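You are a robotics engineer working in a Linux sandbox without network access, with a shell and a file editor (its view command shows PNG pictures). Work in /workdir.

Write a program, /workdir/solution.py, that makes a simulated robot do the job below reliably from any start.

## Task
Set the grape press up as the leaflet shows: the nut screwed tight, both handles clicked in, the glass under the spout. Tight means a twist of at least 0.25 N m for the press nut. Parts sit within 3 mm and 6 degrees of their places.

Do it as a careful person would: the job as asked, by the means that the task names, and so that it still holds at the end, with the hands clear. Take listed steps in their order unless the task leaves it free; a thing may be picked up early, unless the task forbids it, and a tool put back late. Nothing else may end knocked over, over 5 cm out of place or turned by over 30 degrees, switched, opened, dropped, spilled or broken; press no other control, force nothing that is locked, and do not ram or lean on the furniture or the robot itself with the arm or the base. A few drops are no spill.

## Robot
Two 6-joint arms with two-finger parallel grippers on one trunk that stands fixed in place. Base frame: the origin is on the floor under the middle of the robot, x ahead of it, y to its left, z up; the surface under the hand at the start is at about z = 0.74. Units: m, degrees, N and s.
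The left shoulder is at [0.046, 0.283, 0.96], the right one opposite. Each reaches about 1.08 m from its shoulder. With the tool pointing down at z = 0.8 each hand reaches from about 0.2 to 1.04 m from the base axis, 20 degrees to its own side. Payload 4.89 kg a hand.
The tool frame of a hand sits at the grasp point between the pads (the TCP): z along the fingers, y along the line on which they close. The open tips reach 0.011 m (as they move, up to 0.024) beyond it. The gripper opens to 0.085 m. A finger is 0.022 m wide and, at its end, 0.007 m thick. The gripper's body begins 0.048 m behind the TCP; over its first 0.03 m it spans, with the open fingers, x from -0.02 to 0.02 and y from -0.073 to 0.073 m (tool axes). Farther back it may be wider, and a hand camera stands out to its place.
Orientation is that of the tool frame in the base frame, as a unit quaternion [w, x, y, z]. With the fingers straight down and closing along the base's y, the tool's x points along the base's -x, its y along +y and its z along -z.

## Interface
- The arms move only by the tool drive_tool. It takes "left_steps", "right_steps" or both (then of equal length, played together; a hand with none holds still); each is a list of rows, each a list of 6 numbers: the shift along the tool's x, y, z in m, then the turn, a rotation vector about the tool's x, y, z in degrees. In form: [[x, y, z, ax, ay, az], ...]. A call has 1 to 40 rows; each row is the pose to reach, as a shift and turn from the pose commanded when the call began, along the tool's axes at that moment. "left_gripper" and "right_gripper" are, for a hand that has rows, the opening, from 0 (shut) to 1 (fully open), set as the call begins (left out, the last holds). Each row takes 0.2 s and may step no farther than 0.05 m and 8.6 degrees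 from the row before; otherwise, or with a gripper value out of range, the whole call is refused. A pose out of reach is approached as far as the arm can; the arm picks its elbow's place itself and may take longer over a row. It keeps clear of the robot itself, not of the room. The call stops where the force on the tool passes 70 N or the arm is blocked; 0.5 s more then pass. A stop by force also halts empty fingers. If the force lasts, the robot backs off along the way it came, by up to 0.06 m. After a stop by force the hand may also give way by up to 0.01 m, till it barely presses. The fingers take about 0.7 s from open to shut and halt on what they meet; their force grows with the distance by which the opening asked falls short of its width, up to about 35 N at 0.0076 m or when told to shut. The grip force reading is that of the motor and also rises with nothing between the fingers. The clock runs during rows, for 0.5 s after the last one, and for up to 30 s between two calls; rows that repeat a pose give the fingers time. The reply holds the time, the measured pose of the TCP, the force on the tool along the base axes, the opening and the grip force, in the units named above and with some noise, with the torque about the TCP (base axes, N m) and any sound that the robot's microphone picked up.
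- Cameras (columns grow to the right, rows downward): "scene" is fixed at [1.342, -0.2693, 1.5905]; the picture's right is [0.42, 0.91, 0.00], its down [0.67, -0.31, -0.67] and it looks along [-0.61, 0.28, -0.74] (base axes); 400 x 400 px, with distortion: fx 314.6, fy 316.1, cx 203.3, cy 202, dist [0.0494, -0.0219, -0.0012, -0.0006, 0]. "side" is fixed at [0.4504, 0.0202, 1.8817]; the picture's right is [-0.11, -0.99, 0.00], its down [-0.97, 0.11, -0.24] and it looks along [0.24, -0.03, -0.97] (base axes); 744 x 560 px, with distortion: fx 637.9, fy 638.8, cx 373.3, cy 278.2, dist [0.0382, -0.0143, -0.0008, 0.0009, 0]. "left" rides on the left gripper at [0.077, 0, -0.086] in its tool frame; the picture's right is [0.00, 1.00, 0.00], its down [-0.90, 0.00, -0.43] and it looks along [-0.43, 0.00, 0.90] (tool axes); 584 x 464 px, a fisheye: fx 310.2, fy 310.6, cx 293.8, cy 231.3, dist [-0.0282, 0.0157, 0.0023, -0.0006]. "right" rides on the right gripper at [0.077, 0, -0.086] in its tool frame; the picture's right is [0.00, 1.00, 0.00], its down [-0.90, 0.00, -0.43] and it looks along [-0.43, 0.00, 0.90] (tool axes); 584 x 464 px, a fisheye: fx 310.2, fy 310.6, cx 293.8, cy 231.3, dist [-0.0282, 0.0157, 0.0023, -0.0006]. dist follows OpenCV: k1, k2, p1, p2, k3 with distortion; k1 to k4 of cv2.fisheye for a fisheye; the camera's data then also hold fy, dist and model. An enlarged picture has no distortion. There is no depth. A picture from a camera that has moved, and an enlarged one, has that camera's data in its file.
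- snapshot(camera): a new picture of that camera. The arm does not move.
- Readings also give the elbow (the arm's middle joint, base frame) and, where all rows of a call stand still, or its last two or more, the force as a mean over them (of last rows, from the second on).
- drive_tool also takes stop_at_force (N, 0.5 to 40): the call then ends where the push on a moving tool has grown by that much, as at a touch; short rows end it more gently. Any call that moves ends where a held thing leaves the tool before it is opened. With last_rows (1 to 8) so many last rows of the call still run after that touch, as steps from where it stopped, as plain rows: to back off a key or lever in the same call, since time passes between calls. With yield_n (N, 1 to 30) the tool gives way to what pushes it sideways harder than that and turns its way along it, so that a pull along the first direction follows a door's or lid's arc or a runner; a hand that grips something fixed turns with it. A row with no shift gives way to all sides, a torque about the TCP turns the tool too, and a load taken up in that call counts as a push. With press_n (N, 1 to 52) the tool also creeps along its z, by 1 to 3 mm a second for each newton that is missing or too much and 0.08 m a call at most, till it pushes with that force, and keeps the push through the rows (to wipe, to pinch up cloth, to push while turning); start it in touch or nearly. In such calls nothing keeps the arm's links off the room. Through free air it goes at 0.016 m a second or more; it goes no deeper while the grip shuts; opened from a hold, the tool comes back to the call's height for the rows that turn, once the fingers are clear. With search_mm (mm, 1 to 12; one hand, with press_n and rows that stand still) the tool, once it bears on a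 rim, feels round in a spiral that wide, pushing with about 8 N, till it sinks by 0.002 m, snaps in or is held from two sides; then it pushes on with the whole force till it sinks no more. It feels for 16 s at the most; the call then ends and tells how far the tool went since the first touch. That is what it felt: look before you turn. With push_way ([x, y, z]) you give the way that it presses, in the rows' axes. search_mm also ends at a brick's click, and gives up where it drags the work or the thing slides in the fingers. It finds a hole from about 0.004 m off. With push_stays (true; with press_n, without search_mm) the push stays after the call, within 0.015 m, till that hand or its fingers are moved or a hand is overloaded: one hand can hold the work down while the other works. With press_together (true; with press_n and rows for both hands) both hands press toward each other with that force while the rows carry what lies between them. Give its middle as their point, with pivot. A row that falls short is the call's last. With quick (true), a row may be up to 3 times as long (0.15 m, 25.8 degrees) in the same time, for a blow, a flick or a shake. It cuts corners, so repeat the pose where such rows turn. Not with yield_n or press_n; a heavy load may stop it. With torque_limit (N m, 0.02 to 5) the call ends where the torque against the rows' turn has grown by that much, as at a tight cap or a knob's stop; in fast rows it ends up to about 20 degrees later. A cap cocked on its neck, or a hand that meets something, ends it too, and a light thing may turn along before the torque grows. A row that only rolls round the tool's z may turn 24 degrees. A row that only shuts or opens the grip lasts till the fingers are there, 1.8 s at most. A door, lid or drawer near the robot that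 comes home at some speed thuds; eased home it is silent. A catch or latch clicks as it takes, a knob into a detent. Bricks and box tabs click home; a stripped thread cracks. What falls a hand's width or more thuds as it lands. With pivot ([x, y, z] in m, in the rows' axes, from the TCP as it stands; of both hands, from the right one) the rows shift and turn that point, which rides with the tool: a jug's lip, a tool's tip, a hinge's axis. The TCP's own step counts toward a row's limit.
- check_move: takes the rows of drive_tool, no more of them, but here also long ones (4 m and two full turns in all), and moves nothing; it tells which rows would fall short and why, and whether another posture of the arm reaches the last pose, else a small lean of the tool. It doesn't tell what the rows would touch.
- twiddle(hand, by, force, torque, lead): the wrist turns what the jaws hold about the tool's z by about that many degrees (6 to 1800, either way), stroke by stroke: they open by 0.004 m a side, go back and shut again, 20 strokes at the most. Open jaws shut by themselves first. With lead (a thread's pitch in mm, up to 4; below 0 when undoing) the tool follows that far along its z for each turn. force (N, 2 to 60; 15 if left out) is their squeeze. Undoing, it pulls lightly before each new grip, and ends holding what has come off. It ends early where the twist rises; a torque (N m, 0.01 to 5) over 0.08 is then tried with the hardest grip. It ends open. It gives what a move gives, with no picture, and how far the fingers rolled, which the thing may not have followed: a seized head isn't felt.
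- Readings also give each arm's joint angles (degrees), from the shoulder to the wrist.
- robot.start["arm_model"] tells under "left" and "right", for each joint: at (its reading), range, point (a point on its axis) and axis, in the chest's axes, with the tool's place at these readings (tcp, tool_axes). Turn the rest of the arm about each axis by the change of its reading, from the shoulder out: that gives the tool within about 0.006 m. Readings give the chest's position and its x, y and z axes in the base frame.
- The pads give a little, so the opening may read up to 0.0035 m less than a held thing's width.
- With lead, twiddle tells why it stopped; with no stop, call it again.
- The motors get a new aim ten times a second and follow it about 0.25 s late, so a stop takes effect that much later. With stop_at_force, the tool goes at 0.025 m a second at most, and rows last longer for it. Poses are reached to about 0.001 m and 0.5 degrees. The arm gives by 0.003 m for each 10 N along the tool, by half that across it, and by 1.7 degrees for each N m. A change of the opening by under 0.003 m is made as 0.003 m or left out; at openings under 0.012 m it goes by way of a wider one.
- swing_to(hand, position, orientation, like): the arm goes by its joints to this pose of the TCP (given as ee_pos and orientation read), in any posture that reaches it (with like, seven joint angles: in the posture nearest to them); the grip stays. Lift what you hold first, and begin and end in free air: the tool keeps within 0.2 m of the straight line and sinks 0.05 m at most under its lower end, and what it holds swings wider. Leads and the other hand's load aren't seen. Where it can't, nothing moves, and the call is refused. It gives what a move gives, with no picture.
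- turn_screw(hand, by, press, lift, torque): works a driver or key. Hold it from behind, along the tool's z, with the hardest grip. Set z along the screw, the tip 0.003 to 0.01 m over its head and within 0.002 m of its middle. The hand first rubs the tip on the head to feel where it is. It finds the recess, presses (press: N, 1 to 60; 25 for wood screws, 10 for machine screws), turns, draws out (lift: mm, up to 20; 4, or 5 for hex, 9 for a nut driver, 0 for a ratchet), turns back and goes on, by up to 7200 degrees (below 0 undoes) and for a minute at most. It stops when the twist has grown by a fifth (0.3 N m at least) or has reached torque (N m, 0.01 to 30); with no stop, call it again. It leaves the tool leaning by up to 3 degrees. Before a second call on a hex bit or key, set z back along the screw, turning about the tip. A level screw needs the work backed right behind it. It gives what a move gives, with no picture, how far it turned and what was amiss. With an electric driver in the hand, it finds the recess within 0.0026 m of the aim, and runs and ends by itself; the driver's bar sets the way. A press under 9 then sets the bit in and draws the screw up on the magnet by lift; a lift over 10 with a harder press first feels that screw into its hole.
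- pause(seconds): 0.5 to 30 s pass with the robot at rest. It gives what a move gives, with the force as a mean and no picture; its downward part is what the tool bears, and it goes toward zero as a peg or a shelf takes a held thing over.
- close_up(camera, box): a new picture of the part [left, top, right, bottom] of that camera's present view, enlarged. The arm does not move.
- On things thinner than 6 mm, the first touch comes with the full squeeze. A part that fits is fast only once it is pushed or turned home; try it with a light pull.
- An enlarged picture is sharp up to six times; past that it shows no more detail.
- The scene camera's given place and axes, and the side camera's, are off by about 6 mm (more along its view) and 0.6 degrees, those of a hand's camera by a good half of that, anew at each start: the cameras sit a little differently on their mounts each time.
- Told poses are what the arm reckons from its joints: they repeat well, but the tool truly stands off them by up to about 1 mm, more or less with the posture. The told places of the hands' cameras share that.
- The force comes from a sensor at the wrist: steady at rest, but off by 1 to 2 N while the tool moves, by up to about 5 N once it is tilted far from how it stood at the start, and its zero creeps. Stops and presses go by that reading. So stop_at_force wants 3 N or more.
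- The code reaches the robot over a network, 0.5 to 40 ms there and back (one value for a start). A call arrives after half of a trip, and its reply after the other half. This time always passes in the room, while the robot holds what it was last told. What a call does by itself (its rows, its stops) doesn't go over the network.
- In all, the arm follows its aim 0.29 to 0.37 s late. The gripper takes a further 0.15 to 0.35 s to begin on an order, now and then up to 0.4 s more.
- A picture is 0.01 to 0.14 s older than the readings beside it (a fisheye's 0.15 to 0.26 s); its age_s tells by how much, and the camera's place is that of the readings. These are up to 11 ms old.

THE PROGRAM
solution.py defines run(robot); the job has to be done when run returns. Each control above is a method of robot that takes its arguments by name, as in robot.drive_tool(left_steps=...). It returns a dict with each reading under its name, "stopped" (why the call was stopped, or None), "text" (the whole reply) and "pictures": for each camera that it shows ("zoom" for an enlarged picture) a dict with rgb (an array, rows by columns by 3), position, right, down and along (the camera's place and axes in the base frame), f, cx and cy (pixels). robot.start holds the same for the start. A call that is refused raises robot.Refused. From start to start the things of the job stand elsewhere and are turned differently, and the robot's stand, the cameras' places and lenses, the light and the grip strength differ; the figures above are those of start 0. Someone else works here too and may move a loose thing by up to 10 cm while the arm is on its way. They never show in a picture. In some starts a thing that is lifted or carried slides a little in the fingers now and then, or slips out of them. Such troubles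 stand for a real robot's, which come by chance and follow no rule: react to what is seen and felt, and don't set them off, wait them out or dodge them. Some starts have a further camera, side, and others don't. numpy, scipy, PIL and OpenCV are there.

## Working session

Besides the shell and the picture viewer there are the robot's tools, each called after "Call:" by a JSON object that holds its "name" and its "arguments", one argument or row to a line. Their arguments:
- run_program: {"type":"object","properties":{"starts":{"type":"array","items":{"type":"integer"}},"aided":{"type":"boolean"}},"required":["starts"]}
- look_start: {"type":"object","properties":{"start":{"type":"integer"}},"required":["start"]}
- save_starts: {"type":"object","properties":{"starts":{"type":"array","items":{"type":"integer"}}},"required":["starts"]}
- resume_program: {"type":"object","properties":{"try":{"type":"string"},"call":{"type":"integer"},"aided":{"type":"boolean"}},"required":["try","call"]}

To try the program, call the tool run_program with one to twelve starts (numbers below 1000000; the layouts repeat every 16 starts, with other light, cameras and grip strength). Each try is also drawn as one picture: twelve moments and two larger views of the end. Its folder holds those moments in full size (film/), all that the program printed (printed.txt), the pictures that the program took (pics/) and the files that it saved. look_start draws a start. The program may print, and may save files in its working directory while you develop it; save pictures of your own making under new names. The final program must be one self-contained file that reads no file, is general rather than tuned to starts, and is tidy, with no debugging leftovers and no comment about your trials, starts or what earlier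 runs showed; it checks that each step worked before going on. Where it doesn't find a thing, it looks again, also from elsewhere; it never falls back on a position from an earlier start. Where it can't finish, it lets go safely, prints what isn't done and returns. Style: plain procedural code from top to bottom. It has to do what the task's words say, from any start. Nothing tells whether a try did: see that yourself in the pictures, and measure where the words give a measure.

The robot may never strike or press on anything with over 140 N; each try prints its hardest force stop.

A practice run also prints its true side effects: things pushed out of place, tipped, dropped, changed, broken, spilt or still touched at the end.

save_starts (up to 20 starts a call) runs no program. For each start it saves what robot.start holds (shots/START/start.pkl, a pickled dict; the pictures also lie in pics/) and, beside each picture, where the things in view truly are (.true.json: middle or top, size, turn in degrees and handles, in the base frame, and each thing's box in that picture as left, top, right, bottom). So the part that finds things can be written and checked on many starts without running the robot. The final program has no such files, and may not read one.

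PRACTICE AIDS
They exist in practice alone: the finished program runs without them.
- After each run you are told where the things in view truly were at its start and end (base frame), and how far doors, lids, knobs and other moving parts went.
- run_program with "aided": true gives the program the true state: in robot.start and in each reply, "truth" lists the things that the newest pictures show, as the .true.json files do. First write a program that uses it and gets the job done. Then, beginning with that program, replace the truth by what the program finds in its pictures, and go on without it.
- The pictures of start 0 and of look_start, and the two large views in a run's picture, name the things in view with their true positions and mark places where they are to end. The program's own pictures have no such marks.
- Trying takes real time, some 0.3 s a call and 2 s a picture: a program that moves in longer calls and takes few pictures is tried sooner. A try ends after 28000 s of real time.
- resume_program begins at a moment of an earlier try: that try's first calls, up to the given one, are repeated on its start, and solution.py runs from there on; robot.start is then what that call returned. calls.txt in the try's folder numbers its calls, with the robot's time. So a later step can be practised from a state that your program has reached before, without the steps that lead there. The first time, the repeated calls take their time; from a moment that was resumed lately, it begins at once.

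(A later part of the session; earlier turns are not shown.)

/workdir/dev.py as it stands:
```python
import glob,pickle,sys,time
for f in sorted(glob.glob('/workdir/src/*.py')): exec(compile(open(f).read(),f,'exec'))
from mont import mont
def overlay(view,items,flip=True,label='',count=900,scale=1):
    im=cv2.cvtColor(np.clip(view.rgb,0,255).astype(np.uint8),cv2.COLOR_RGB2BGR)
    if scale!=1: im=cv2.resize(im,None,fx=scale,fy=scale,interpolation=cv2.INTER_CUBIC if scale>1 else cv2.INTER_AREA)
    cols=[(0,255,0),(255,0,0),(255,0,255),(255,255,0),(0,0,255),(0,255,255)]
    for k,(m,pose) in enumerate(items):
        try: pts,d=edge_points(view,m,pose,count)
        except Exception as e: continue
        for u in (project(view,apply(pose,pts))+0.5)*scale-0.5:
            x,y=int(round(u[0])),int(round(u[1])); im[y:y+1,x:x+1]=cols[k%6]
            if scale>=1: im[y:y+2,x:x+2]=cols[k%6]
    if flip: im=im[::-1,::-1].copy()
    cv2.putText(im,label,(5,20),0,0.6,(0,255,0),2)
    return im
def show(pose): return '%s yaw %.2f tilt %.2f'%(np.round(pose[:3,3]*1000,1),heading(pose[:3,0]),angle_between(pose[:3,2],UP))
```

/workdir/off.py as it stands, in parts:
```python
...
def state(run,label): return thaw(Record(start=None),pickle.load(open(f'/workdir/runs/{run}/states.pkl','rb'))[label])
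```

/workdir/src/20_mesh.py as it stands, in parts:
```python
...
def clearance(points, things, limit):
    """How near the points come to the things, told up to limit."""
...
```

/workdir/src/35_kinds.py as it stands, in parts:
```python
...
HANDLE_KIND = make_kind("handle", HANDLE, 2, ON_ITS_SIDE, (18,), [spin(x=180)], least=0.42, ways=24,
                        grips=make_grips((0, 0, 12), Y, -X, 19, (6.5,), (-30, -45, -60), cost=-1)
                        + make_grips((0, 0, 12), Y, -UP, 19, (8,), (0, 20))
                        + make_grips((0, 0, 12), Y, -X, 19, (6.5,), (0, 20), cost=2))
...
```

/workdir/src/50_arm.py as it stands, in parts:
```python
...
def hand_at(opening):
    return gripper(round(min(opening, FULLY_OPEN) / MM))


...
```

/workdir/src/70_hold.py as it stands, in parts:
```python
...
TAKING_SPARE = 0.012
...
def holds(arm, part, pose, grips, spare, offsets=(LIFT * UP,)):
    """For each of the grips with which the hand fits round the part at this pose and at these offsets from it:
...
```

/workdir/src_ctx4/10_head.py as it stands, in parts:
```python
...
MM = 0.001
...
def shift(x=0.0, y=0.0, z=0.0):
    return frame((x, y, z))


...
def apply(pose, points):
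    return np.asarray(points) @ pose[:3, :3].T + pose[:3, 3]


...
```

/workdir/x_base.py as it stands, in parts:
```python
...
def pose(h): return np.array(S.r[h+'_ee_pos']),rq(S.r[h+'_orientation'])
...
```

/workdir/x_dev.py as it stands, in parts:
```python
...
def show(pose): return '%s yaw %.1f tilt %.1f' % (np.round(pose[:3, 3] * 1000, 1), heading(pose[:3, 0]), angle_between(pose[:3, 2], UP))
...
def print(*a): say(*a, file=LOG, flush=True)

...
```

```bash
cd /workdir && cat src/80_steps.py; cat x_dev.py x_s1.py build.py off.py lg.py h1.py pv.py
```

```text
# ---------------------------------------------------------------- checking the work

def occupant(job, seat):
    return next((part for part in job.parts if part.seat is seat), None)


def layer(job, number):
    return [seat for seat in job.seats if seat.layer == number]


def upright(pose, place):
    """The upright pose over a place, with this pose's height and heading."""
    return frame((*place[:2], pose[2, 3]), turn((0, 0, heading(pose[:3, 0]))))


def place_of(job, seat):
    """Where a seat is on the press; those of the handles go with the nut."""
    if seat.kind is HANDLE_KIND:
        return upright(on_press(job, job.nut), (0, 0)) @ seat.pose
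    return seat.pose


def goal_of(job, seat):
    """Where a part is best brought: a block goes with the layer that its notches are to straddle."""
    if seat.kind is not BLOCK_KIND:
        return place_of(job, seat)
    drift = np.mean([(on_press(job, occupant(job, lower)) - lower.pose)[:3, 3] for lower in layer(job, seat.layer - 1)], 0)
    return seat.pose @ shift(drift @ seat.pose[:3, 0])


def sits_well(job, part):
    """Whether a part is near its place; the first tries at a seat are held to a closer measure."""
    seat, pose = part.seat, on_press(job, part)
    place = place_of(job, seat)
    gap = apply(pose, part.model.middle) - apply(place, part.model.middle)
    gap[2] -= np.clip(gap[2], -seat.travel, 0)
    angle = angle_between(pose[:3, 2], UP)
    if part.kind in (GRATE_KIND, HALF_KIND, BLOCK_KIND):
        angle = min(np.degrees(np.linalg.norm(difference(pose @ alike, place)[3:])) for alike in part.kind.alike)
    print("SITS", part.kind.name, (gap * 1000).round(1), round(angle, 1))
    strictness = 0.75 if seat.misses < 2 else 1
    return np.linalg.norm(gap) < 3 * MM * strictness and angle < 6 * strictness


def inspect(arm, seats):
    """Look at the parts in these seats; those that aren't in place count as loose again. Returns whether all are."""
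    job = arm.job
    parts = [part for part in job.parts if part.seat in seats]
    for count in (2, 4) if parts else ():
        views = close_views(arm, occupant(job, [seat for seat in seats if occupant(job, seat)][-1]), (30, 45), count, 0.085)
        refit_press(job, views, 0.002)
        headings = [spin(z=angle) for angle in range(12, 180, 12)]
        seen = [part for part in parts if refit(job, views, part, headings if part is job.nut else ())]
        good = [part for part in seen if sits_well(job, part)]
        if len(good) == len(parts):
            return True
    for part in parts:
        if part not in good:
            print("The", part.kind.name, "isn't in its place.")
            part.seat.misses += 1
            part.seat = None
            if part not in seen:
                lose(part)
    return not parts


def audit(arm):
    """Check the press, the grate, the glass, and the stack from its top down to the first sound layer."""
    job = arm.job
    sight_press(arm)
    for number in range(HANDLE_LAYER, 0, -1):
        seats = layer(job, number)
        if inspect(arm, seats) and all(occupant(job, seat) for seat in seats) or job.nut.fast:
            break
    for number in (0, HANDLE_LAYER + 1):
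        inspect(arm, layer(job, number))


# ---------------------------------------------------------------- the nut and the handles

THREAD_PITCH = 0.0017
NUT_HOME = 0.2037
NUT_TORQUE = 0.42


def twist(arm, angle, **options):
    """Turn the tool and the nut clockwise about the spindle; returns whether that was stopped."""
    start, axis, nut = arm.aim, arm.job.press.pose, arm.job.nut
    count = int(angle / 6) + 1
    poses = [axis @ spin(z=-angle * (k + 1) / count) @ inverse(axis) @ start for k in range(count)]
    stopped = drive(arm, poses + poses[-1:] * 2, **options)
    turned = (heading(start[:3, 1]) - heading(arm.aim[:3, 1]) + 90) % 360 - 90
    nut.pose = nut.pose @ spin(z=-turned)
    nut.pose[2, 3] = max(nut.pose[2, 3] - THREAD_PITCH * turned / 360, axis[2, 3] + NUT_HOME)
    return stopped is not None


def grip_nut(arm):
    """Grip the nut's hub with the wrist wound back; returns what the torque reads with free fingers."""
    job, grip = arm.job, NUT_KIND.grips[0]
    job.nut.pose = upright(job.nut.pose, job.press.pose[:3, 3])
    tool = min((job.nut.pose @ alike @ grip.pose for alike in NUT_KIND.alike),
               key=lambda tool: abs(posture(arm, tool).roll + 75))
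    go_to(arm, raised(tool, 0.03), grip.width + TAKING_SPARE)
    if feel(arm, tool, 6, 0.004) and (arm.aim - tool)[2, 3] > 0.004:
        raise RuntimeError("the fingers didn't get round the nut")
    zero = reading(arm, "torque")[2]
    drive(arm, [arm.aim] * 4, 0)
    return zero


def tighten(arm, nut):
    """Screw the nut down stroke by stroke, and turn on in small steps until it takes the full twist."""
    for _ in range(24):
        zero, felt = grip_nut(arm), 0
        stopped = twist(arm, min(180, 160 - posture(arm, arm.aim).roll), press_n=3, torque_limit=0.15)
        print("stroke", arm.opening, round(posture(arm, arm.aim).roll), show(on_press(arm.job, nut)), reading(arm, "torque"), reading(arm, "wrist_force"))
        for _ in range(15 if stopped else 0):
            if felt > NUT_TORQUE or posture(arm, arm.aim).roll > 165:
                break
            twist(arm, 4)
            felt = reading(arm, "torque")[2] - zero
            print("fine", round(felt, 2), reading(arm, "wrist_force"))
        drive(arm, [arm.aim] * 3, arm.opening + TAKING_SPARE)
        glide(arm, straight(arm.aim, raised(arm.aim, 0.03), 0.015))
        if felt > NUT_TORQUE:
            break
    if not inspect(arm, [nut.seat]) or felt < NUT_TORQUE or on_press(arm.job, nut)[2, 3] > NUT_HOME + 2.5 * MM:
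        raise RuntimeError("the nut isn't tight")


def click(arm, handle):
    """Press the handle home with the tips of the shut fingers."""
    job = arm.job
    top = apply(job.press.pose @ place_of(job, handle.seat), (0, 0, HANDLE.corners[:, 2].max() + tip_reach(0)))
    tools = [rolled(arm, top, -UP, roll) for roll in sorted(range(-120, 121, 30), key=lambda roll: abs(roll - posture(arm, arm.aim).roll))]
    go_to(arm, raised(tools[0], 0.03), 0)
    if not feel(arm, raised(tools[0], -0.004), 4, 0.002):
        raise RuntimeError("the handle isn't to be felt")
    print("top", ((arm.aim - tools[0])[:3, 3] * 1000).round(1))
    for force in (20, 27, 34):
        drive(arm, [arm.aim] * 6, press_n=force)
        print("push", force, ((arm.aim - tools[0])[:3, 3] * 1000).round(1), reading(arm, "wrist_force"))
        if snapped := "snap" in job.reply["text"]:
            break
    sunk = (arm.aim - tools[0])[2, 3] < 0.5 * MM
    glide(arm, straight(arm.aim, raised(tools[0], 0.04), 0.01))
    if not (inspect(arm, layer(job, HANDLE_LAYER)) and (snapped or sunk)):
        raise RuntimeError("the handle hasn't clicked in")


# ---------------------------------------------------------------- the job

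HANDLE_LAYER = 6


def make_seat(number, kind, place, yaw, way, slack=3, travel=0, fasten=None):
    """A place for a part, and the offsets by which the part gets there, in the press's frame (mm).
    It may come to rest within slack of that height, and goes down by travel as it is fastened."""
    return Record(layer=number, kind=kind, pose=frame(np.array(place) * MM, turn((0, 0, yaw))), way=np.array(way) * MM,
                  slack=slack * MM, travel=travel * MM, fasten=fasten, misses=0)


def leaflet_steps():
    """The seats in the leaflet's order."""
    return [make_seat(0, GRATE_KIND, (92.5, 0, 78.3), 0, [(25, 0, 155), (5, 0, 60), (0, 0, 23)]),
            *[make_seat(1, HALF_KIND, (0, 0, 130), 90 - 90 * side,
                        [(0, 14 * side, 110), (0, 14 * side, 30), (0, 0, 22)], 4) for side in BOTH],
            *[make_seat(2, BLOCK_KIND, (27 * side, 0, 162), 90, [(0, 0, 80), (0, 0, 12)]) for side in BOTH],
            *[make_seat(3, BLOCK_KIND, (0, 27 * side, 174.2), 0, [(0, 0, 68), (0, 0, 12)]) for side in BOTH],
            make_seat(4, PLATE_KIND, (0, 0, 183.6), 0, [(0, 0, 70), (0, 0, 48)]),
            make_seat(5, NUT_KIND, (0, 0, 214), 0, [(0, 0, 40), (0, 0, 18)], 4, 11, tighten),
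            *[make_seat(6, HANDLE_KIND, (48 * side, 0, 37), 0, [(0, 0, 45), (0, 0, 19)], 4, 1, click) for side in BOTH],
            make_seat(7, GLASS_KIND, (133, 0, 14), 0, [(22, 0, 60), (12, 0, 6)])]


def make_job(robot):
    job = Record(robot=robot, reply=robot.start, seats=leaflet_steps(), doubts=[], surveyed=False)
    job.press = Record(kind=PRESS_KIND, model=PRESS, pose=None)
    job.parts = [Record(kind=kind, model=kind.model, pose=None, seat=None, fast=False, last_seen=None, failures=0)
                 for kind in PART_KINDS for _ in range(kind.count)]
    job.fixtures = [Record(kind=kind, model=kind.model, pose=None) for kind in (HOLDER_KIND, STAND_KIND, STAND_KIND)]
    job.things = [Record(kind=None, model=TABLE, pose=shift(z=TABLE_HEIGHT)), job.press, *job.parts, *job.fixtures]
    job.grate, job.nut, job.holder = (next(thing for thing in job.things if thing.kind is kind)
                                      for kind in (GRATE_KIND, NUT_KIND, HOLDER_KIND))
    job.arms = [make_arm(job, name) for name in ("left", "right")]
    return job


def get_bearings(job):
    """Calibrate the cameras and find everything on the table."""
    for arm in job.arms:
        arm.correction = np.eye(4)
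        park(arm)
    find_press(job.arms[0])
    surveys = {arm: [] for arm in job.arms}
    for places in (NEAR_PLACES, ALL_PLACES):
        for arm in job.arms:
            surveys[arm] += survey(arm, places)
            park(arm)
        views = sum(surveys.values(), [])
        if find_large(job, views, LEAFLET_KIND):
            break
    for arm in job.arms:
        calibrate(arm)
        park(arm)
        for view in surveys[arm]:
            view.camera = view.camera @ arm.correction
    for kind in (LEAFLET_KIND, BOARD_KIND):
        find_large(job, views, kind)
    find_parts(job, views)
    job.grate.pose, job.surveyed = job.holder.pose, True


def open_seats(job):
    """The seats whose parts are missing or not yet fastened."""
    return [seat for seat in job.seats if not occupant(job, seat) or seat.fasten and not occupant(job, seat).fast]


def working_arm(job):
    """The arm that is nearer to the press; the other one is sent out of its way."""
    arm = min(job.arms, key=lambda arm: np.linalg.norm((arm.aim - job.press.pose)[:2, 3]))
    park(other_arm(arm))
    return arm


def fill(job, seat):
    """Do the next thing that this seat needs."""
    part = occupant(job, seat)
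    if part:
        seat.fasten(working_arm(job), part)
        part.fast = True
    elif not inspect(mount(job, seat), layer(job, seat.layer)):
        raise RuntimeError(f"the {seat.kind.name} has to be set again")


def recover(job):
    """After a setback: empty the hands and, if one of them was at the press, check what stands there."""
    arm = working_arm(job)
    at_press = np.linalg.norm((arm.aim - job.press.pose)[:2, 3]) < 0.2
    for each in job.arms:
        if each.held:
            put_aside(each)
    for seat, part in product(open_seats(job)[:1], job.parts):
        place = job.press.pose @ place_of(job, seat)
        if (part.kind is seat.kind and part.pose is None and part.last_seen is not None and not occupant(job, seat)
                and np.linalg.norm((part.last_seen - place[:3, 3])[:2]) < 0.05):
            part.pose, part.seat, part.fast = place, seat, False
    if at_press:
        audit(arm)


def withdraw(job):
    """Put down what is still held and take the hands away."""
    for arm in job.arms:
        try:
            if arm.held:
                feel(arm, raised(arm.aim, TABLE_HEIGHT - arm.aim[2, 3]), 4, 0.005)
                let_go(arm, arm.opening + LEAVING_SPARE)
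            park(arm)
        except (RuntimeError, job.robot.Refused) as setback:
            print("Setback:", setback)


def work(job):
    setbacks, shaken, checked = 0, False, False
    while setbacks < 12 and not checked:
        try:
            if not job.surveyed:
                get_bearings(job)
                freeze(job, "bearings")
            elif shaken:
                recover(job)
            elif open_seats(job):
                fill(job, open_seats(job)[0])
                freeze(job, "open%d" % len(open_seats(job)))
            else:
                audit(working_arm(job))
                checked = not open_seats(job)
            shaken = False
        except (RuntimeError, job.robot.Refused) as setback:
            print("Setback:", setback)
            setbacks, shaken = setbacks + 1, True
            freeze(job, "setback%d" % setbacks)
    withdraw(job)
    for seat in open_seats(job):
        print("Not done: the", seat.kind.name, "isn't in its place.")
import pickle, base64, zlib, time, traceback, io, types
np.set_printoptions(suppress=True, linewidth=200)
def show(pose): return '%s yaw %.1f tilt %.1f' % (np.round(pose[:3, 3] * 1000, 1), heading(pose[:3, 0]), angle_between(pose[:3, 2], UP))
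def step_text(a, b): return '[%s]' % ' '.join('%.1f' % v for v in difference(a, b) * [1000, 1000, 1000, 57, 57, 57])
ALL_KINDS = {k.name: k for k in (PRESS_KIND, LEAFLET_KIND, BOARD_KIND) + SEARCH_ORDER}
DEV = Record(calls=0, pics=[], states={}, last_truth=None, t0=time.time())

say = print
LOG = open('log.txt', 'w')
def print(*a): say(*a, file=LOG, flush=True)

class Proxy:
    def __init__(self, robot):
        self.real = robot; self.start = robot.start; self.Refused = robot.Refused
    def __getattr__(self, name):
        def call(**k):
            r = getattr(self.real, name)(**k); DEV.calls += 1
            extra = [l for l in r['text'].split('\n') if not l.startswith(('left_', 'right_', 'chest', 'time', 'truth', 'stopped')) and 'joints allow' not in l]
            if name == 'close_up':
                DEV.last_truth = r.get('truth')
            elif r.get('stopped') and 'as was asked' not in r['stopped'] or extra:
                print('   [%d %s: %s | %s]' % (DEV.calls, name, (r.get('stopped') or '').split('; the commanded')[0], extra))
            return r
        return call

plain_look = look
def look(arm, *a):
    v = plain_look(arm, *a); job = arm.job
    DEV.pics.append(dict(call=DEV.calls, jpg=cv2.imencode('.png', v.rgb)[1], camera=v.camera, f=v.f, centre=v.centre, tool=v.tool, hand=arm.name, mount=arm.mount,
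                         opening=arm.opening, truth=DEV.last_truth, held=arm.held.kind.name if arm.held else None, grasp=arm.grasp,
                         things=[(t.kind.name, t.pose) for t in job.things if t.kind and t.pose is not None]))
    note = ''
    if arm.held and DEV.last_truth:
        pose = v.tool @ arm.grasp; c = apply(pose, arm.held.model.middle)
        t = min(DEV.last_truth, key=lambda t: np.linalg.norm(c - t['centre']))
        note = 'TRUE held off (tool axes) %s tilt %s (thought %.0f)' % (((t['centre'] - c) @ v.tool[:3, :3] * 1000).round(1), t['tilt'], angle_between(pose[:3, 2], UP))
    print('   (pic %d call %d t=%.0f)' % (len(DEV.pics) - 1, DEV.calls, job.reply['time']), note)
    return v

def registry():
    reg = {n: v for n, v in globals().items() if n.isupper() and n != 'DEV' and isinstance(v, Record) or isinstance(v, types.FunctionType)}
    reg['Record'] = Record
    for k in PART_KINDS: reg.update({'%s/%d' % (k.name, i): g for i, g in enumerate(k.grips)})
    return reg

def freeze(job, label):
    names = {id(v): n for n, v in registry().items()}; names[id(job.robot)] = 'robot'
    f = io.BytesIO(); p = pickle.Pickler(f); p.persistent_id = lambda o: names.get(id(o))
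    reply, job.reply = job.reply, {k: v for k, v in job.reply.items() if k not in ('pictures', 'truth')}
    p.dump(job); job.reply = reply
    while label in DEV.states: label += 'x'
    DEV.states[label] = dict(calls=DEV.calls, job=f.getvalue()); print('== STATE', label, 'call', DEV.calls, 't', job.reply['time'], 'real', round(time.time() - DEV.t0), 'cpu', round(time.process_time()))
    pickle.dump(DEV.states, open('states.pkl', 'wb'))

def thaw(robot, st):
    reg = registry(); reg['robot'] = robot
    u = pickle.Unpickler(io.BytesIO(st['job'])); u.persistent_load = reg.__getitem__
    DEV.calls = st['calls']
    return u.load()

def run(robot):
    robot = Proxy(robot)
    try:
        job = thaw(robot, pickle.loads(zlib.decompress(base64.b64decode(STATE)))) if STATE else make_job(robot)
        script(job)
        say('open', len(open_seats(job)))
    except Exception:
        print(traceback.format_exc()); say(traceback.format_exc()[-120:]); freeze(job, 'crash')
    finally:
        pickle.dump(DEV.pics, open('pics.pkl', 'wb'))
def final_truth(job):
    pic = job.robot.start['pictures']['scene']; h, w = pic['rgb'].shape[:2]
    T = job.robot.close_up(camera='scene', box=[0, 0, w - 1, h - 1]).get('truth')
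    if not T: return
    press = [t for t in T if t['name'] == 'grape press'][0]
    believed = job.press.pose; c = apply(believed, (0.035, 0, 0))
    print('FINAL press believed-true', ((c - press['centre'])[:2] * 1000).round(1), round((heading(believed[:3, 0]) - press['yaw'] + 180) % 360 - 180, 1))
    for t in sorted(T, key=lambda t: t['centre'][2]):
        if t is not press and 'board' != t['name'][-5:] or 'half' in t['name']:
            print('FINAL %-18s' % t['name'], (apply(inverse(believed), t['centre']) * 1000).round(1), 'yaw', round((t['yaw'] - heading(believed[:3, 0]) + 180) % 360 - 180), 'tilt', t['tilt'])

def script(job):
    work(job)
    final_truth(job)
"""build.py [tail files] [run_dir:label]"""
import sys,glob,pickle,zlib,base64
s=''.join(open(f).read().rstrip('\n')+'\n\n\n' for f in sorted(glob.glob('/workdir/src/*.py')))
state=None
for f in sys.argv[1:]:
    if ':' in f:
        d,l=f.split(':');st=pickle.load(open(f'/workdir/runs/{d}/states.pkl','rb'))[l];print('resume at call',st['calls'])
        state=base64.b64encode(zlib.compress(pickle.dumps(st))).decode()
    else: s+=open(f).read().rstrip('\n')+'\n\n\n'
if len(sys.argv)>1: s+='STATE = %r\n'%state
open('/workdir/solution.py','w').write(s.rstrip('\n')+'\n')
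import sys,pickle,time,glob
for f in sorted(glob.glob('/workdir/src/*.py')): exec(compile(open(f).read(),f,'exec'))
exec(open('/workdir/x_dev.py').read().replace("open('log.txt', 'w')","sys.stdout"))
def state(run,label): return thaw(Record(start=None),pickle.load(open(f'/workdir/runs/{run}/states.pkl','rb'))[label])
import sys,re
for r in sys.argv[1:]:
    L=open(f'runs/{r}/log.txt').read().split('\n');print('=====',r)
    pic=''
    for l in L:
        m=re.match(r'   \(pic (\d+)',l)
        if m: pic=m.group(1)
        if l.startswith(('Setback','The ','Not done','Traceback','put down','search')) or 'SLID' in l or 'Error' in l or 'heard' in l and 'snap' not in l: print(pic,l[:170])
    print([l for l in L if l.startswith('== STATE')][-1])
from pv import *
import os
out=[]
for run in sys.argv[1:]:
    P=pics(run);seq=[];rows=[]
    for i,p in enumerate(P):
        if p['held'] and p['truth']:
            if not seq or not P[i-1]['held']: seq=[p['grasp']];rows.append([run[4:],p['held'][:6],i,[]])
            k=KINDS[p['held']];pose=p['tool']@seq[0];c=apply(pose,k.model.middle)
            t=min(p['truth'],key=lambda t:np.linalg.norm(c-t['centre']))
            rows[-1][3].append((*((t['centre']-c)*1000),t['tilt']-angle_between(pose[:3,2],UP), *((t['centre']-c)@p['tool'][:3,:3]*1000),angle_between(p['tool'][:3,2],-UP)))
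    for r in rows:
        a=np.array(r[3]);first=a[:2].mean(0);last=a[2:4].mean(0) if len(a)>2 else first
        if max(np.abs(first[:3]).max(),np.abs(last[:3]).max())>1.5 or max(abs(first[3]),abs(last[3]))>2.4:
            print(*r[:3],'world dz %.1f %.1f'%(first[2],last[2]),'tool',first[4:7].round(1),last[4:7].round(1),'tilt %.0f %.0f'%(first[3],last[3]),'pitch %.0f'%first[7])
    print(run,len(rows))
"""pv.py run pic... : pictures of a run with the program's belief (just after the picture) drawn in"""
from dev import *
np.set_printoptions(suppress=True,linewidth=200)
KINDS={k.name:k for k in (PRESS_KIND, LEAFLET_KIND, BOARD_KIND) + SEARCH_ORDER}
def pics(run): return pickle.load(open(f'/workdir/runs/{run}/pics.pkl','rb'))
def view(p):
    v=make_view(dict(rgb=cv2.imdecode(p['jpg'],1),right=p['camera'][:3,0],down=p['camera'][:3,1],along=p['camera'][:3,2],position=p['camera'][:3,3],f=p['f'],cx=p['centre'][0],cy=p['centre'][1]))
    v.tool=p['tool'];v.screens=apply(v.tool,gripper(round(p['opening']/MM)).screens);v.p=p
    return v
if __name__=='__main__':
    P=pics(sys.argv[1]);ims=[]
    args=[a for a in sys.argv[2:] if a[0]!='+'];raw='+raw' in sys.argv
    for i in map(int,args):
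        v=view(P[i]);things=P[min(i+1,len(P)-1) if '+next' in sys.argv else i]['things']
        ims.append(overlay(v,[] if raw else [(FINE_PRESS if n=='press' else KINDS[n].model,pose) for n,pose in things if n not in('parts board',)],label=str(i),count=500))
    n=len(ims);mont(ims,'v/a.png',2 if n<=4 else 3 if n<=9 else 4,1 if n<=4 else 0.7 if n<=9 else 0.5)
```

```bash
cd /workdir && export OMP_NUM_THREADS=1 && python lg.py 019_start19 019_start23 | cut -c1-200 | head -70; ls runs/019_start19 runs/019_start23 | head -30
```

```text
===== 019_start19
34 in hand [0.0 -0.1 0.0 0.1 -0.0 -0.0] 0.52 [-1.9 0.2 1.2 -0.2 -1.5 -0.3] 0.75 1.1 SLID
35 search -1.6
158 Setback: there is no way to hold the handle
164 Setback: there is no way to hold the handle
170 Setback: there is no way to hold the handle
176 Setback: there is no way to hold the handle
182 Setback: there is no way to hold the handle
188 Setback: there is no way to hold the handle
194 Setback: there is no way to hold the handle
200 Setback: there is no way to hold the handle
206 Setback: there is no way to hold the handle
212 Setback: there is no way to hold the handle
218 Setback: there is no way to hold the handle
224 Setback: there is no way to hold the handle
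224 Not done: the handle isn't in its place.
224 Not done: the glass isn't in its place.
== STATE setback12 call 682 t 1588.4 real 1177 cpu 205
===== 019_start23
70 in hand [-0.0 -0.1 -0.0 0.0 -0.0 0.0] 0.56 [-0.8 0.0 0.1 0.0 1.0 -0.1] 0.77 1.2 SLID
86 in hand [-0.1 -0.2 -0.1 -0.1 -0.3 0.4] 0.79 [-2.0 -0.2 2.4 -0.1 -2.4 0.2] 0.93 1.9 SLID
89 search -0.9
124 Setback: there is no free way for the left arm
129 Setback: the fingers didn't get round the handle
132 Setback: the fingers didn't get round the handle
135 Setback: the fingers didn't get round the handle
138 Setback: the fingers didn't get round the handle
141 Setback: the fingers didn't get round the handle
144 Setback: the fingers didn't get round the handle
147 Setback: the fingers didn't get round the handle
150 Setback: the fingers didn't get round the handle
153 Setback: the fingers didn't get round the handle
156 Setback: the fingers didn't get round the handle
159 Setback: the fingers didn't get round the handle
159 Not done: the handle isn't in its place.
159 Not done: the glass isn't in its place.
== STATE setback12 call 545 t 1230.2 real 885 cpu 86
runs/019_start19:
calls.txt
film
film.png
log.txt
pics
pics.pkl
printed.txt
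solution.py
states.pkl

runs/019_start23:
calls.txt
film
film.png
log.txt
pics
pics.pkl
printed.txt
solution.py
states.pkl
```

```bash
cd /workdir && grep -n "setback1 " -B25 runs/019_start19/log.txt | cut -c1-220 | tail -40; echo ------; grep -n "setback2 " -B40 runs/019_start23/log.txt | cut -c1-220 | tail -45
```

```text
351-   (pic 145 call 487 t=1057) 
352-   (pic 146 call 489 t=1060) 
353-   (pic 147 call 491 t=1062) 
354-   (pic 148 call 493 t=1064) 
355-   (pic 149 call 495 t=1066) 
356-   (pic 150 call 497 t=1068) 
357-   (pic 151 call 499 t=1070) 
358-   (pic 152 call 501 t=1073) 
359-found handle [698.2 392.  760.4] yaw -174.7 tilt 89.5 0.47
360-   (pic 153 call 504 t=1091) 
361-   (pic 154 call 506 t=1095) 
362-refit handle [698.  392.1 760.7] yaw -165.2 tilt 90.1 0.61 [0.47 0.75]
363-holds left 0 11
364-holds right 0 8
365-   (pic 155 call 509 t=1105) 
366-   (pic 156 call 511 t=1109) 
367-refit handle [698.1 392.  761. ] yaw -165.4 tilt 90.1 0.68 [0.6  0.76]
368-holds left 0 11
369-holds right 0 8
370-   (pic 157 call 514 t=1119) 
371-   (pic 158 call 516 t=1123) 
372-refit handle [698.  391.9 760.7] yaw -165.8 tilt 90.1 0.72 [0.68 0.73]
373-holds left 0 11
374-holds right 0 8
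375-Setback: there is no way to hold the handle
376:== STATE setback1 call 517 t 1129.0 real 868 cpu 88
------
302-in hand [0.1 0.3 0.0 0.0 -0.1 -0.7] 0.7 [-0.1 0.3 0.9 0.0 0.2 -0.7] 0.83 0.3 [-0.1 0.3 0.9 0.0 0.2 -0.7] 0.83 0.4 [-0.1 0.3 0.9 0.0 0.2 -0.7] 0.83 0.4
303-   (pic 116 call 415 t=933) TRUE held off (tool axes) [-0.  -0.3  0.7] tilt 1 (thought 1)
304-press [0.7 -0.2 0.2 0.0 0.0 0.3] [0.2]
305-   (pic 117 call 417 t=936) TRUE held off (tool axes) [0.7 0.  1.1] tilt 22 (thought 22)
306-   (pic 118 call 419 t=939) TRUE held off (tool axes) [0.4 0.1 1.1] tilt 21 (thought 22)
307-   (pic 119 call 421 t=944) TRUE held off (tool axes) [ 0.4 -0.3  1. ] tilt 60 (thought 60)
308-press [0.8 -0.1 0.2 0.0 -0.0 0.1] [0.67 0.71 0.7 ]
309-   (pic 120 call 423 t=950) TRUE held off (tool axes) [ 0.9 -0.9  1.1] tilt 1 (thought 0)
310-in hand [0.1 0.0 0.1 -0.0 0.2 -0.1] 0.61 [0.1 -0.0 1.0 -0.0 0.4 -0.0] 0.8 0.5 [0.1 -0.0 1.0 0.0 0.4 -0.0] 0.8 0.5 [0.1 -0.0 1.0 0.0 0.4 -0.0] 0.8 0.5
311-   (pic 121 call 425 t=952) TRUE held off (tool axes) [ 0.8 -0.9  1.2] tilt 1 (thought 0)
312-in hand [0.1 -0.0 0.0 -0.0 -0.0 -0.0] 0.68 [-0.1 -0.0 0.9 0.0 0.1 -0.0] 0.8 0.3 [-0.1 -0.0 0.9 0.0 0.1 -0.0] 0.8 0.3 [-0.1 -0.0 0.9 0.0 0.1 -0.0] 0.8 0.3
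313-   (pic 122 call 426 t=952) TRUE held off (tool axes) [ 0.7 -0.9  1.2] tilt 1 (thought 0)
314-press [-0.4 0.3 0.2 0.0 0.0 0.1] [0.29]
315-touch 0.5 [ 2.6 -2.1 -2.2]
316-   (pic 123 call 432 t=964) 
317-   (pic 124 call 434 t=967) 
318-press [-0.1 0.1 0.2 0.0 0.0 -0.1] [0.69 0.71]
319-refit handle [765.7 -53.7 981.3] yaw 154.4 tilt 0.2 0.8 [0.79 0.82]
320-SITS handle [-0.3 -0.   0. ] 0.3
321-== STATE open3x call 434 t 967.3 real 733 cpu 60
322-Setback: there is no free way for the left arm
323-== STATE setback1 call 436 t 973.3 real 735 cpu 60
324-top [-0.4  0.7 -0.9]
325-   [439 drive_tool:  | ['heard: snap']]
326-push 20 [-0.7  1.1 -2.3] [-1.4 -0.5 20.5]
327-   (pic 125 call 443 t=989) 
328-   (pic 126 call 445 t=993) 
329-press [-0.5 -0.1 0.0 -0.0 0.0 0.1] [0.71 0.67]
330-refit handle [765.1 -53.3 980.2] yaw 151.1 tilt 0.0 0.74 [0.7  0.77]
331-SITS handle [-0.1 -0.4 -0.4] 0.0
332-== STATE open2 call 445 t 992.8 real 746 cpu 60
333-   (pic 127 call 448 t=1001) 
334-   (pic 128 call 450 t=1005) 
335-refit handle [883.9 234.1 762.2] yaw 75.8 tilt 90.1 0.84 [0.81 0.86]
336-holds left 3 11
337-plan 2 -1.3 0.2 [[0.5, -0.0, -0.866, 0.02], [0.0, -1.0, 0.0, 0.0], [-0.866, -0.0, -0.5, 0.018]]
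338-   (pic 129 call 452 t=1011) 
339-before taking [-0.2 0.2 -0.6 -8.1 3.1 0.6] 0.77
340-grip 0.0317 12.6 0.2 [ 2.5 -1.1 -1.1]
341-Setback: the fingers didn't get round the handle
342:== STATE setback2 call 455 t 1017.1 real 762 cpu 63
```

```bash
cd /workdir && export OMP_NUM_THREADS=1 && python pv.py 019_start23 127 128 129 132 +next && cp v/a.png v/b.png && python pv.py 019_start19 153 154 155 156 +next; sed -n 336,352p runs/019_start19/log.txt | cut -c1-200;  sed -n 342,362p runs/019_start23/log.txt | cut -c1-200
```

```text
   (pic 130 call 456 t=1015) 
   (pic 131 call 458 t=1018) 
   (pic 132 call 460 t=1022) 
   (pic 133 call 462 t=1025) 
   (pic 134 call 464 t=1028) 
   (pic 135 call 466 t=1030) 
   (pic 136 call 468 t=1032) 
   (pic 137 call 470 t=1034) 
   (pic 138 call 472 t=1036) 
   (pic 139 call 474 t=1038) 
   (pic 140 call 477 t=1045) 
   (pic 141 call 479 t=1048) 
   (pic 142 call 481 t=1050) 
   (pic 143 call 483 t=1052) 
   (pic 144 call 485 t=1054) 
   (pic 145 call 487 t=1057) 
   (pic 146 call 489 t=1060) 
== STATE setback2 call 455 t 1017.1 real 762 cpu 63
   (pic 130 call 457 t=1020) 
   (pic 131 call 459 t=1025) 
refit handle [884. 234. 762.] yaw -103.2 tilt 89.9 0.74 [0.67 0.81]
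holds left 3 11
plan 2 -1.6 0.2 [[0.5, -0.0, -0.866, 0.02], [0.0, -1.0, 0.0, 0.0], [-0.866, -0.0, -0.5, 0.018]]
   (pic 132 call 461 t=1032) 
before taking [-0.2 0.1 -0.4 2.5 0.2 0.6] 0.68
grip 0.0304 14.7 0.0 [ 3.1 -0.4 -1.5]
Setback: the fingers didn't get round the handle
== STATE setback3 call 464 t 1038.1 real 774 cpu 65
   (pic 133 call 466 t=1041) 
   (pic 134 call 468 t=1046) 
refit handle [883.9 233.9 762.2] yaw -103.4 tilt 90.0 0.73 [0.67 0.8 ]
holds left 3 11
plan 2 -1.33 0.2 [[0.5, -0.0, -0.866, 0.02], [0.0, -1.0, 0.0, 0.0], [-0.866, -0.0, -0.5, 0.018]]
   (pic 135 call 470 t=1054) 
before taking [-0.5 0.1 -0.1 4.2 0.3 0.4] 0.85
grip 0.0307 12.5 0.0 [ 3.5 -1.  -1.7]
Setback: the fingers didn't get round the handle
== STATE setback4 call 473 t 1059.3 real 787 cpu 67
```

View /workdir/v/b.png

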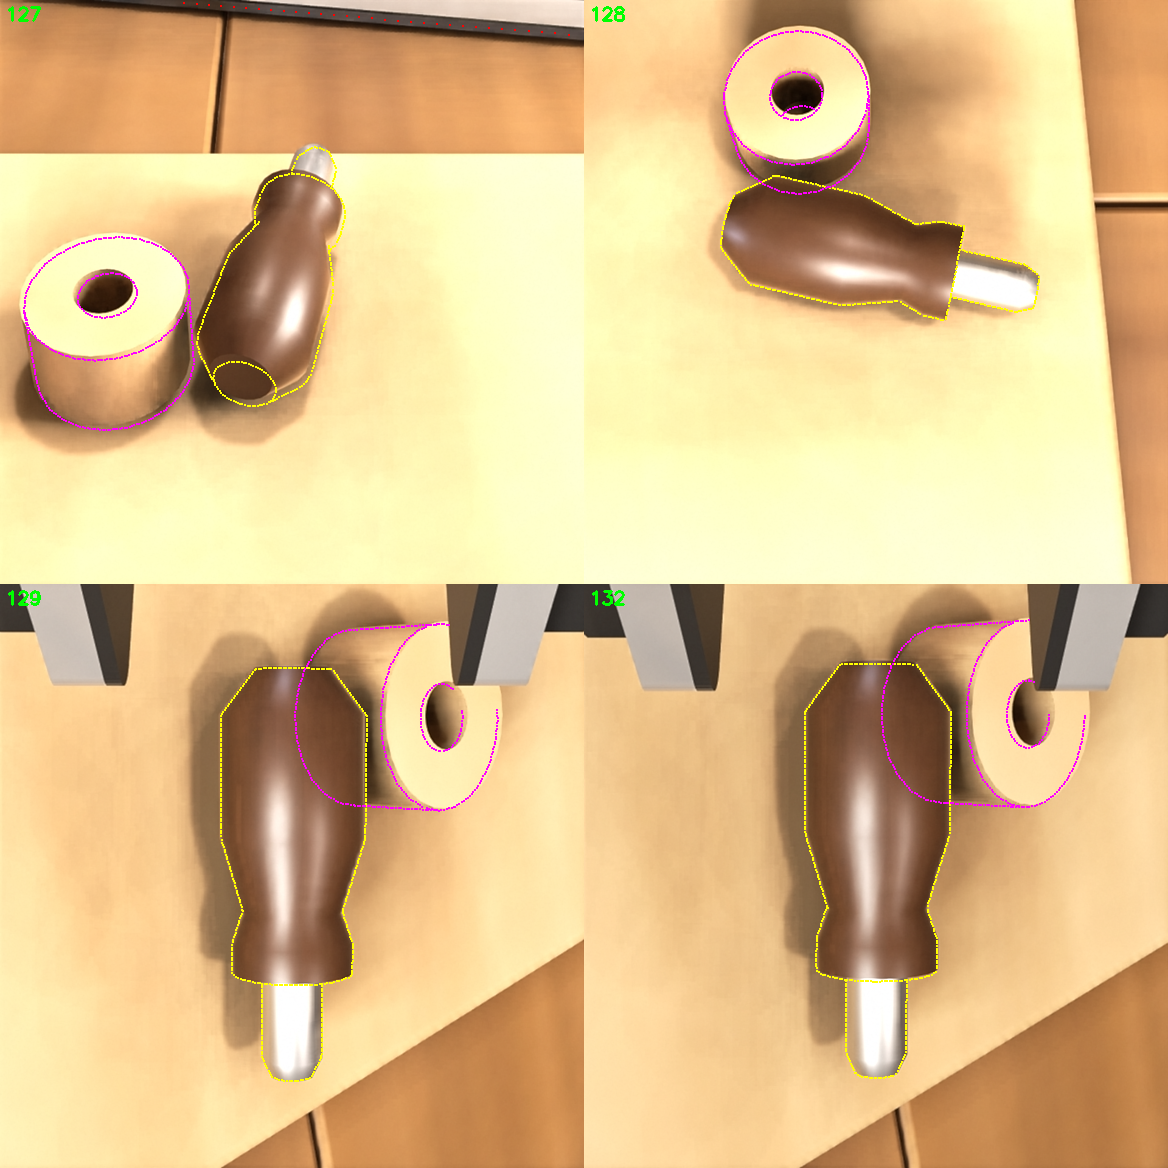

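View /workdir/v/a.png

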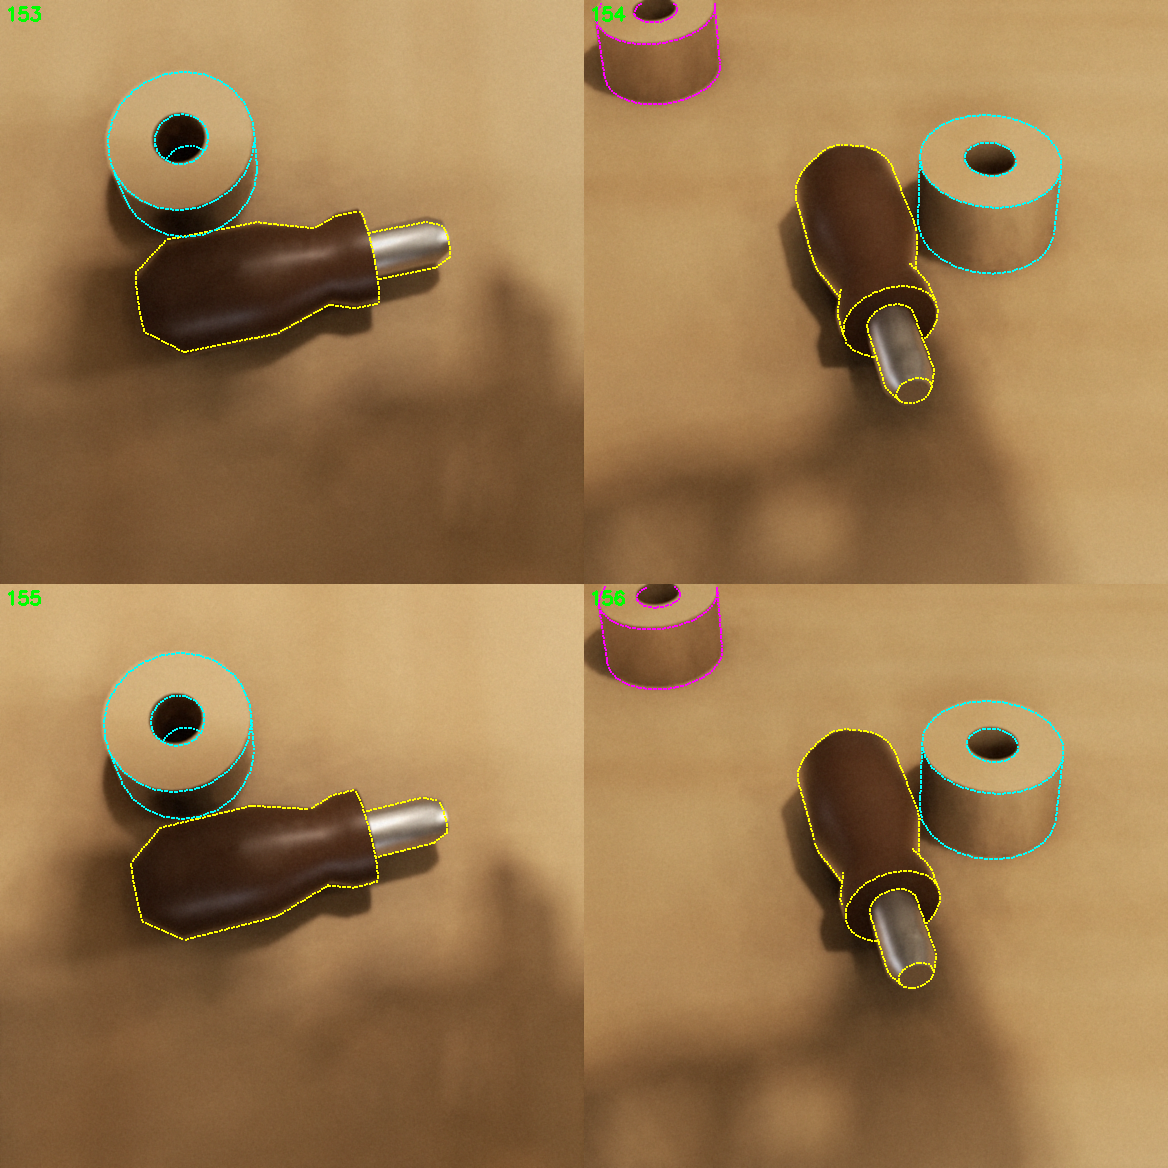

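```bash
cd /workdir && export OMP_NUM_THREADS=1 && cat > t1.py <<'E'
from off import *
job=state('019_start23','setback3')
arm=job.arms[0]
part=[p for p in job.parts if p.kind is HANDLE_KIND and not p.seat][0]
print(show(part.pose))
st=holds(arm,part,part.pose,part.kind.grips,TAKING_SPARE)
for g,h in st.items():
    tool=h.pose@g.pose
    print(round(h.merit,2),g.cost,tool[:3].round(2).tolist())
    for name,things in [(t.kind.name if t.kind else 'table',[t]) for t in job.things if t.pose is not None and t is not part]:
        c=[round(clearance(apply(tool@shift(z=-d*MM),hand_at(g.width+TAKING_SPARE).skin),things,0.02)*1000,1) for d in (0,5,10,15,20,30)]
        if min(c)<10: print('   ',name,c)
E
python t1.py
```

```text
[883.8 234.1 761.6] yaw -101.9 tilt 89.1
```

```bash
cd /workdir && grep -v "^   (pic" runs/019_start22/log.txt | cut -c1-170 | awk '/open8/{f=1} f' | head -110
```

```text
== STATE open8 call 170 t 367.8 real 319 cpu 45
refit notched block [ 706.9 -179.6  760.2] yaw 74.2 tilt 1.2 0.66 [0.49 0.73]
holds right 80 18
plan 18 -2.82 3.1 [[0.966, -0.0, -0.259, 0.033], [0.0, -1.0, 0.0, 0.0], [-0.259, -0.0, -0.966, 0.026]]
before taking [-0.0 0.8 -0.7 0.2 -0.6 0.7] 0.85
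grip 0.0181 -0.0 27.6 [0.5 0.4 0.4]
in hand [-0.0 -0.2 -0.0 0.0 0.7 0.3] 0.66 [-1.8 -0.2 1.4 0.2 -0.4 0.5] 0.85 1.3 SLID
press [-0.2 -0.0 0.2 -0.0 0.1 0.1] [0.69]
in hand [-0.0 0.2 -0.0 0.1 0.2 -0.0] 0.84 [0.5 0.1 -0.8 0.2 0.5 -0.1] 0.85 0.3
press [0.1 0.1 -0.5 -0.0 -0.0 -0.1] [0.64]
touch 3.1 [-0.5  0.3  0.8]
   [188 drive_tool:  | ['the right tool went since the first touch: [-0.0008, 0.003, -0.0049]']]
search -2.0
press [-0.1 -0.2 0.1 -0.0 -0.0 -0.0] [0.63 0.66]
refit notched block [729.1 111.8 901.4] yaw -178.9 tilt 0.7 0.66 [0.62 0.73]
refit notched block [727.7 165.8 901.3] yaw -179.2 tilt 0.8 0.77 [0.69 0.81]
SITS notched block [-3.6 -0.2 -0.2] 1.4
SITS notched block [-3.6 -1.8 -0.2] 1.3
press [0.0 0.4 -0.2 0.1 0.0 0.0] [0.62 0.59 0.58 0.61]
refit notched block [729.3 111.9 901.1] yaw -178.9 tilt 1.0 0.68 [0.61 0.61 0.67 0.83]
refit notched block [727.9 165.9 901.1] yaw -179.3 tilt 0.5 0.74 [0.56 0.73 0.78 0.82]
SITS notched block [-3.5 -0.1 -0.2] 1.5
SITS notched block [-3.5 -1.7 -0.3] 1.0
The notched block isn't in its place.
The notched block isn't in its place.
Setback: the notched block has to be set again
== STATE setback1 call 203 t 440.1 real 372 cpu 49
press [0.2 0.0 0.1 0.1 -0.0 0.2] [0.65 0.65 0.64]
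press [-0.3 -0.1 -0.2 0.0 0.0 -0.1] [0.65 0.65]
refit half round board [728.7 135.7 869.1] yaw -89.8 tilt 0.0 0.59 [0.57 0.63]
refit half round board [728.9 135.3 870. ] yaw 91.5 tilt 1.2 0.63 [0.58 0.67]
SITS half round board [-0.7 -0.7 -0.2] 0.3
SITS half round board [ 0.7 -0.7  0. ] 2.0
press [0.3 0.1 0.3 0.0 -0.0 -0.0] [0.69 0.68]
refit grate [729.7  43.6 817.3] yaw 89.6 tilt 0.6 0.46 [0.44 0.49]
SITS grate [-0.7  0.3 -0.2] 0.5
refit notched block [729.2 112.  901.1] yaw -179.0 tilt 1.1 0.6 [0.53 0.67]
holds right 10 20
plan 10 -2.49 2.5 [[1.0, -0.0, 0.0, 0.03], [-0.0, -1.0, 0.0, 0.0], [0.0, -0.0, -1.0, 0.024]]
before taking [0.2 -0.0 0.0 -0.2 0.1 0.1] 0.81
grip 0.0181 -0.0 27.6 [-0.4  0.3  0.5]
in hand [-0.1 0.0 -0.1 0.1 0.2 0.0] 0.83 [-0.6 0.0 0.3 0.2 -0.1 0.0] 0.87 0.3
press [0.2 -0.3 0.0 -0.0 -0.1 0.1] [0.67]
in hand [-0.0 -0.0 -0.0 0.0 -0.1 -0.1] 0.77 [-1.5 -0.0 1.5 0.0 -0.9 -0.1] 0.88 0.6
press [0.1 0.1 -0.0 0.0 -0.1 0.0] [0.66]
touch 0.1 [-0.4  0.4  1. ]
press [-0.2 0.0 0.0 -0.0 0.0 -0.2] [0.63 0.68]
refit notched block [729.1 108.6 901.3] yaw 179.6 tilt 1.3 0.72 [0.69 0.74]
SITS notched block [-0.5 -0.4 -0.3] 1.2
== STATE open8x call 240 t 498.1 real 408 cpu 51
refit notched block [728.4 165.8 902.2] yaw -179.2 tilt 0.6 0.75 [0.72 0.75]
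holds left 20 16
plan 16 -2.26 2.5 [[1.0, -0.0, 0.0, 0.03], [-0.0, -1.0, 0.0, 0.0], [0.0, -0.0, -1.0, 0.024]]
before taking [0.2 -0.0 0.1 -0.1 0.4 0.0] 0.89
grip 0.0181 -0.0 28.1 [-0.6  0.   0.6]
in hand [-0.1 0.1 -0.1 0.0 -0.2 0.2] 0.9 [-1.2 0.0 0.9 0.1 -0.8 0.3] 0.91 0.6
press [0.8 -0.1 0.6 -0.0 -0.0 0.2] [0.71]
in hand [-0.1 0.0 -0.0 0.0 -0.0 0.1] 0.84 [-1.1 -0.0 0.9 0.0 -0.6 -0.0] 0.89 0.5
press [0.0 -0.2 0.3 -0.0 -0.0 -0.0] [0.68]
touch -0.4 [0.5 1.1 0.7]
press [-0.1 0.2 0.3 -0.1 0.1 -0.0] [0.67 0.69]
refit notched block [729.8 108.7 903.1] yaw 179.7 tilt 0.5 0.69 [0.69 0.7 ]
refit notched block [729.6 161.6 903.3] yaw -179.8 tilt 0.8 0.72 [0.61 0.79]
SITS notched block [-0.4 -0.7  0.2] 0.5
SITS notched block [ 0.6 -0.9  0.4] 0.8
== STATE open7 call 265 t 547.4 real 435 cpu 54
refit notched block [816.8 470.7 762.2] yaw 145.0 tilt 0.5 0.63 [0.51 0.69]
holds left 80 18
plan 18 -2.49 2.5 [[1.0, -0.0, 0.0, 0.03], [-0.0, -1.0, 0.0, 0.0], [0.0, -0.0, -1.0, 0.024]]
before taking [-0.4 0.1 -0.3 -1.2 0.1 0.2] 0.78
grip 0.0181 -0.2 27.4 [-0.5  0.8 -0.3]
   [275 drive_tool: stopped in row 6 (left hand): the held thing left the tool | ['heard: thud']]
Setback: the notched block has slipped out of the fingers
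== STATE setback2 call 275 t 569.6 real 447 cpu 56
found notched block [806.1 447.3 761. ] yaw 159.8 tilt 91.0 0.72
refit notched block [806.4 448.3 761.2] yaw 159.7 tilt 94.4 0.52 [0.51 0.51]
holds left 0 18
holds right 0 16
refit notched block [886.5 295.4 748.7] yaw 78.7 tilt 0.6 0.57 [0.56 0.59]
holds left 0 18
holds right 0 16
refit notched block [806.2 447.8 761.2] yaw 160.1 tilt 92.4 0.62 [0.55 0.63]
holds left 0 18
holds right 0 16
Setback: there is no way to hold the notched block
== STATE setback3 call 298 t 617.4 real 476 cpu 64
refit notched block [886.5 295.3 748.7] yaw 79.0 tilt 0.7 0.56 [0.55 0.56]
holds left 0 18
holds right 0 16
refit notched block [806.  447.8 761.1] yaw 160.1 tilt 92.5 0.65 [0.6 0.7]
holds left 0 18
holds right 0 16
refit notched block [886.1 295.4 749. ] yaw 78.8 tilt 0.8 0.59 [0.53 0.59]
holds left 0 18
holds right 0 16
Setback: there is no way to hold the notched block
== STATE setback4 call 313 t 654.9 real 499 cpu 71
refit notched block [806.  447.7 761.4] yaw 160.1 tilt 92.2 0.69 [0.62 0.75]
holds left 0 18
holds right 0 16
refit notched block [886.  295.2 749.2] yaw 79.1 tilt 0.9 0.59 [0.58 0.6 ]
holds left 0 18
holds right 0 16
refit notched block [806.1 447.5 761.5] yaw 160.0 tilt 92.0 0.66 [0.6  0.72]
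holds left 0 18
holds right 0 16
Setback: there is no way to hold the notched block
== STATE setback5 call 328 t 694.2 real 523 cpu 77
refit notched block [885.9 295.3 749. ] yaw 79.1 tilt 0.9 0.6 [0.6 0.6]
holds left 0 18
```

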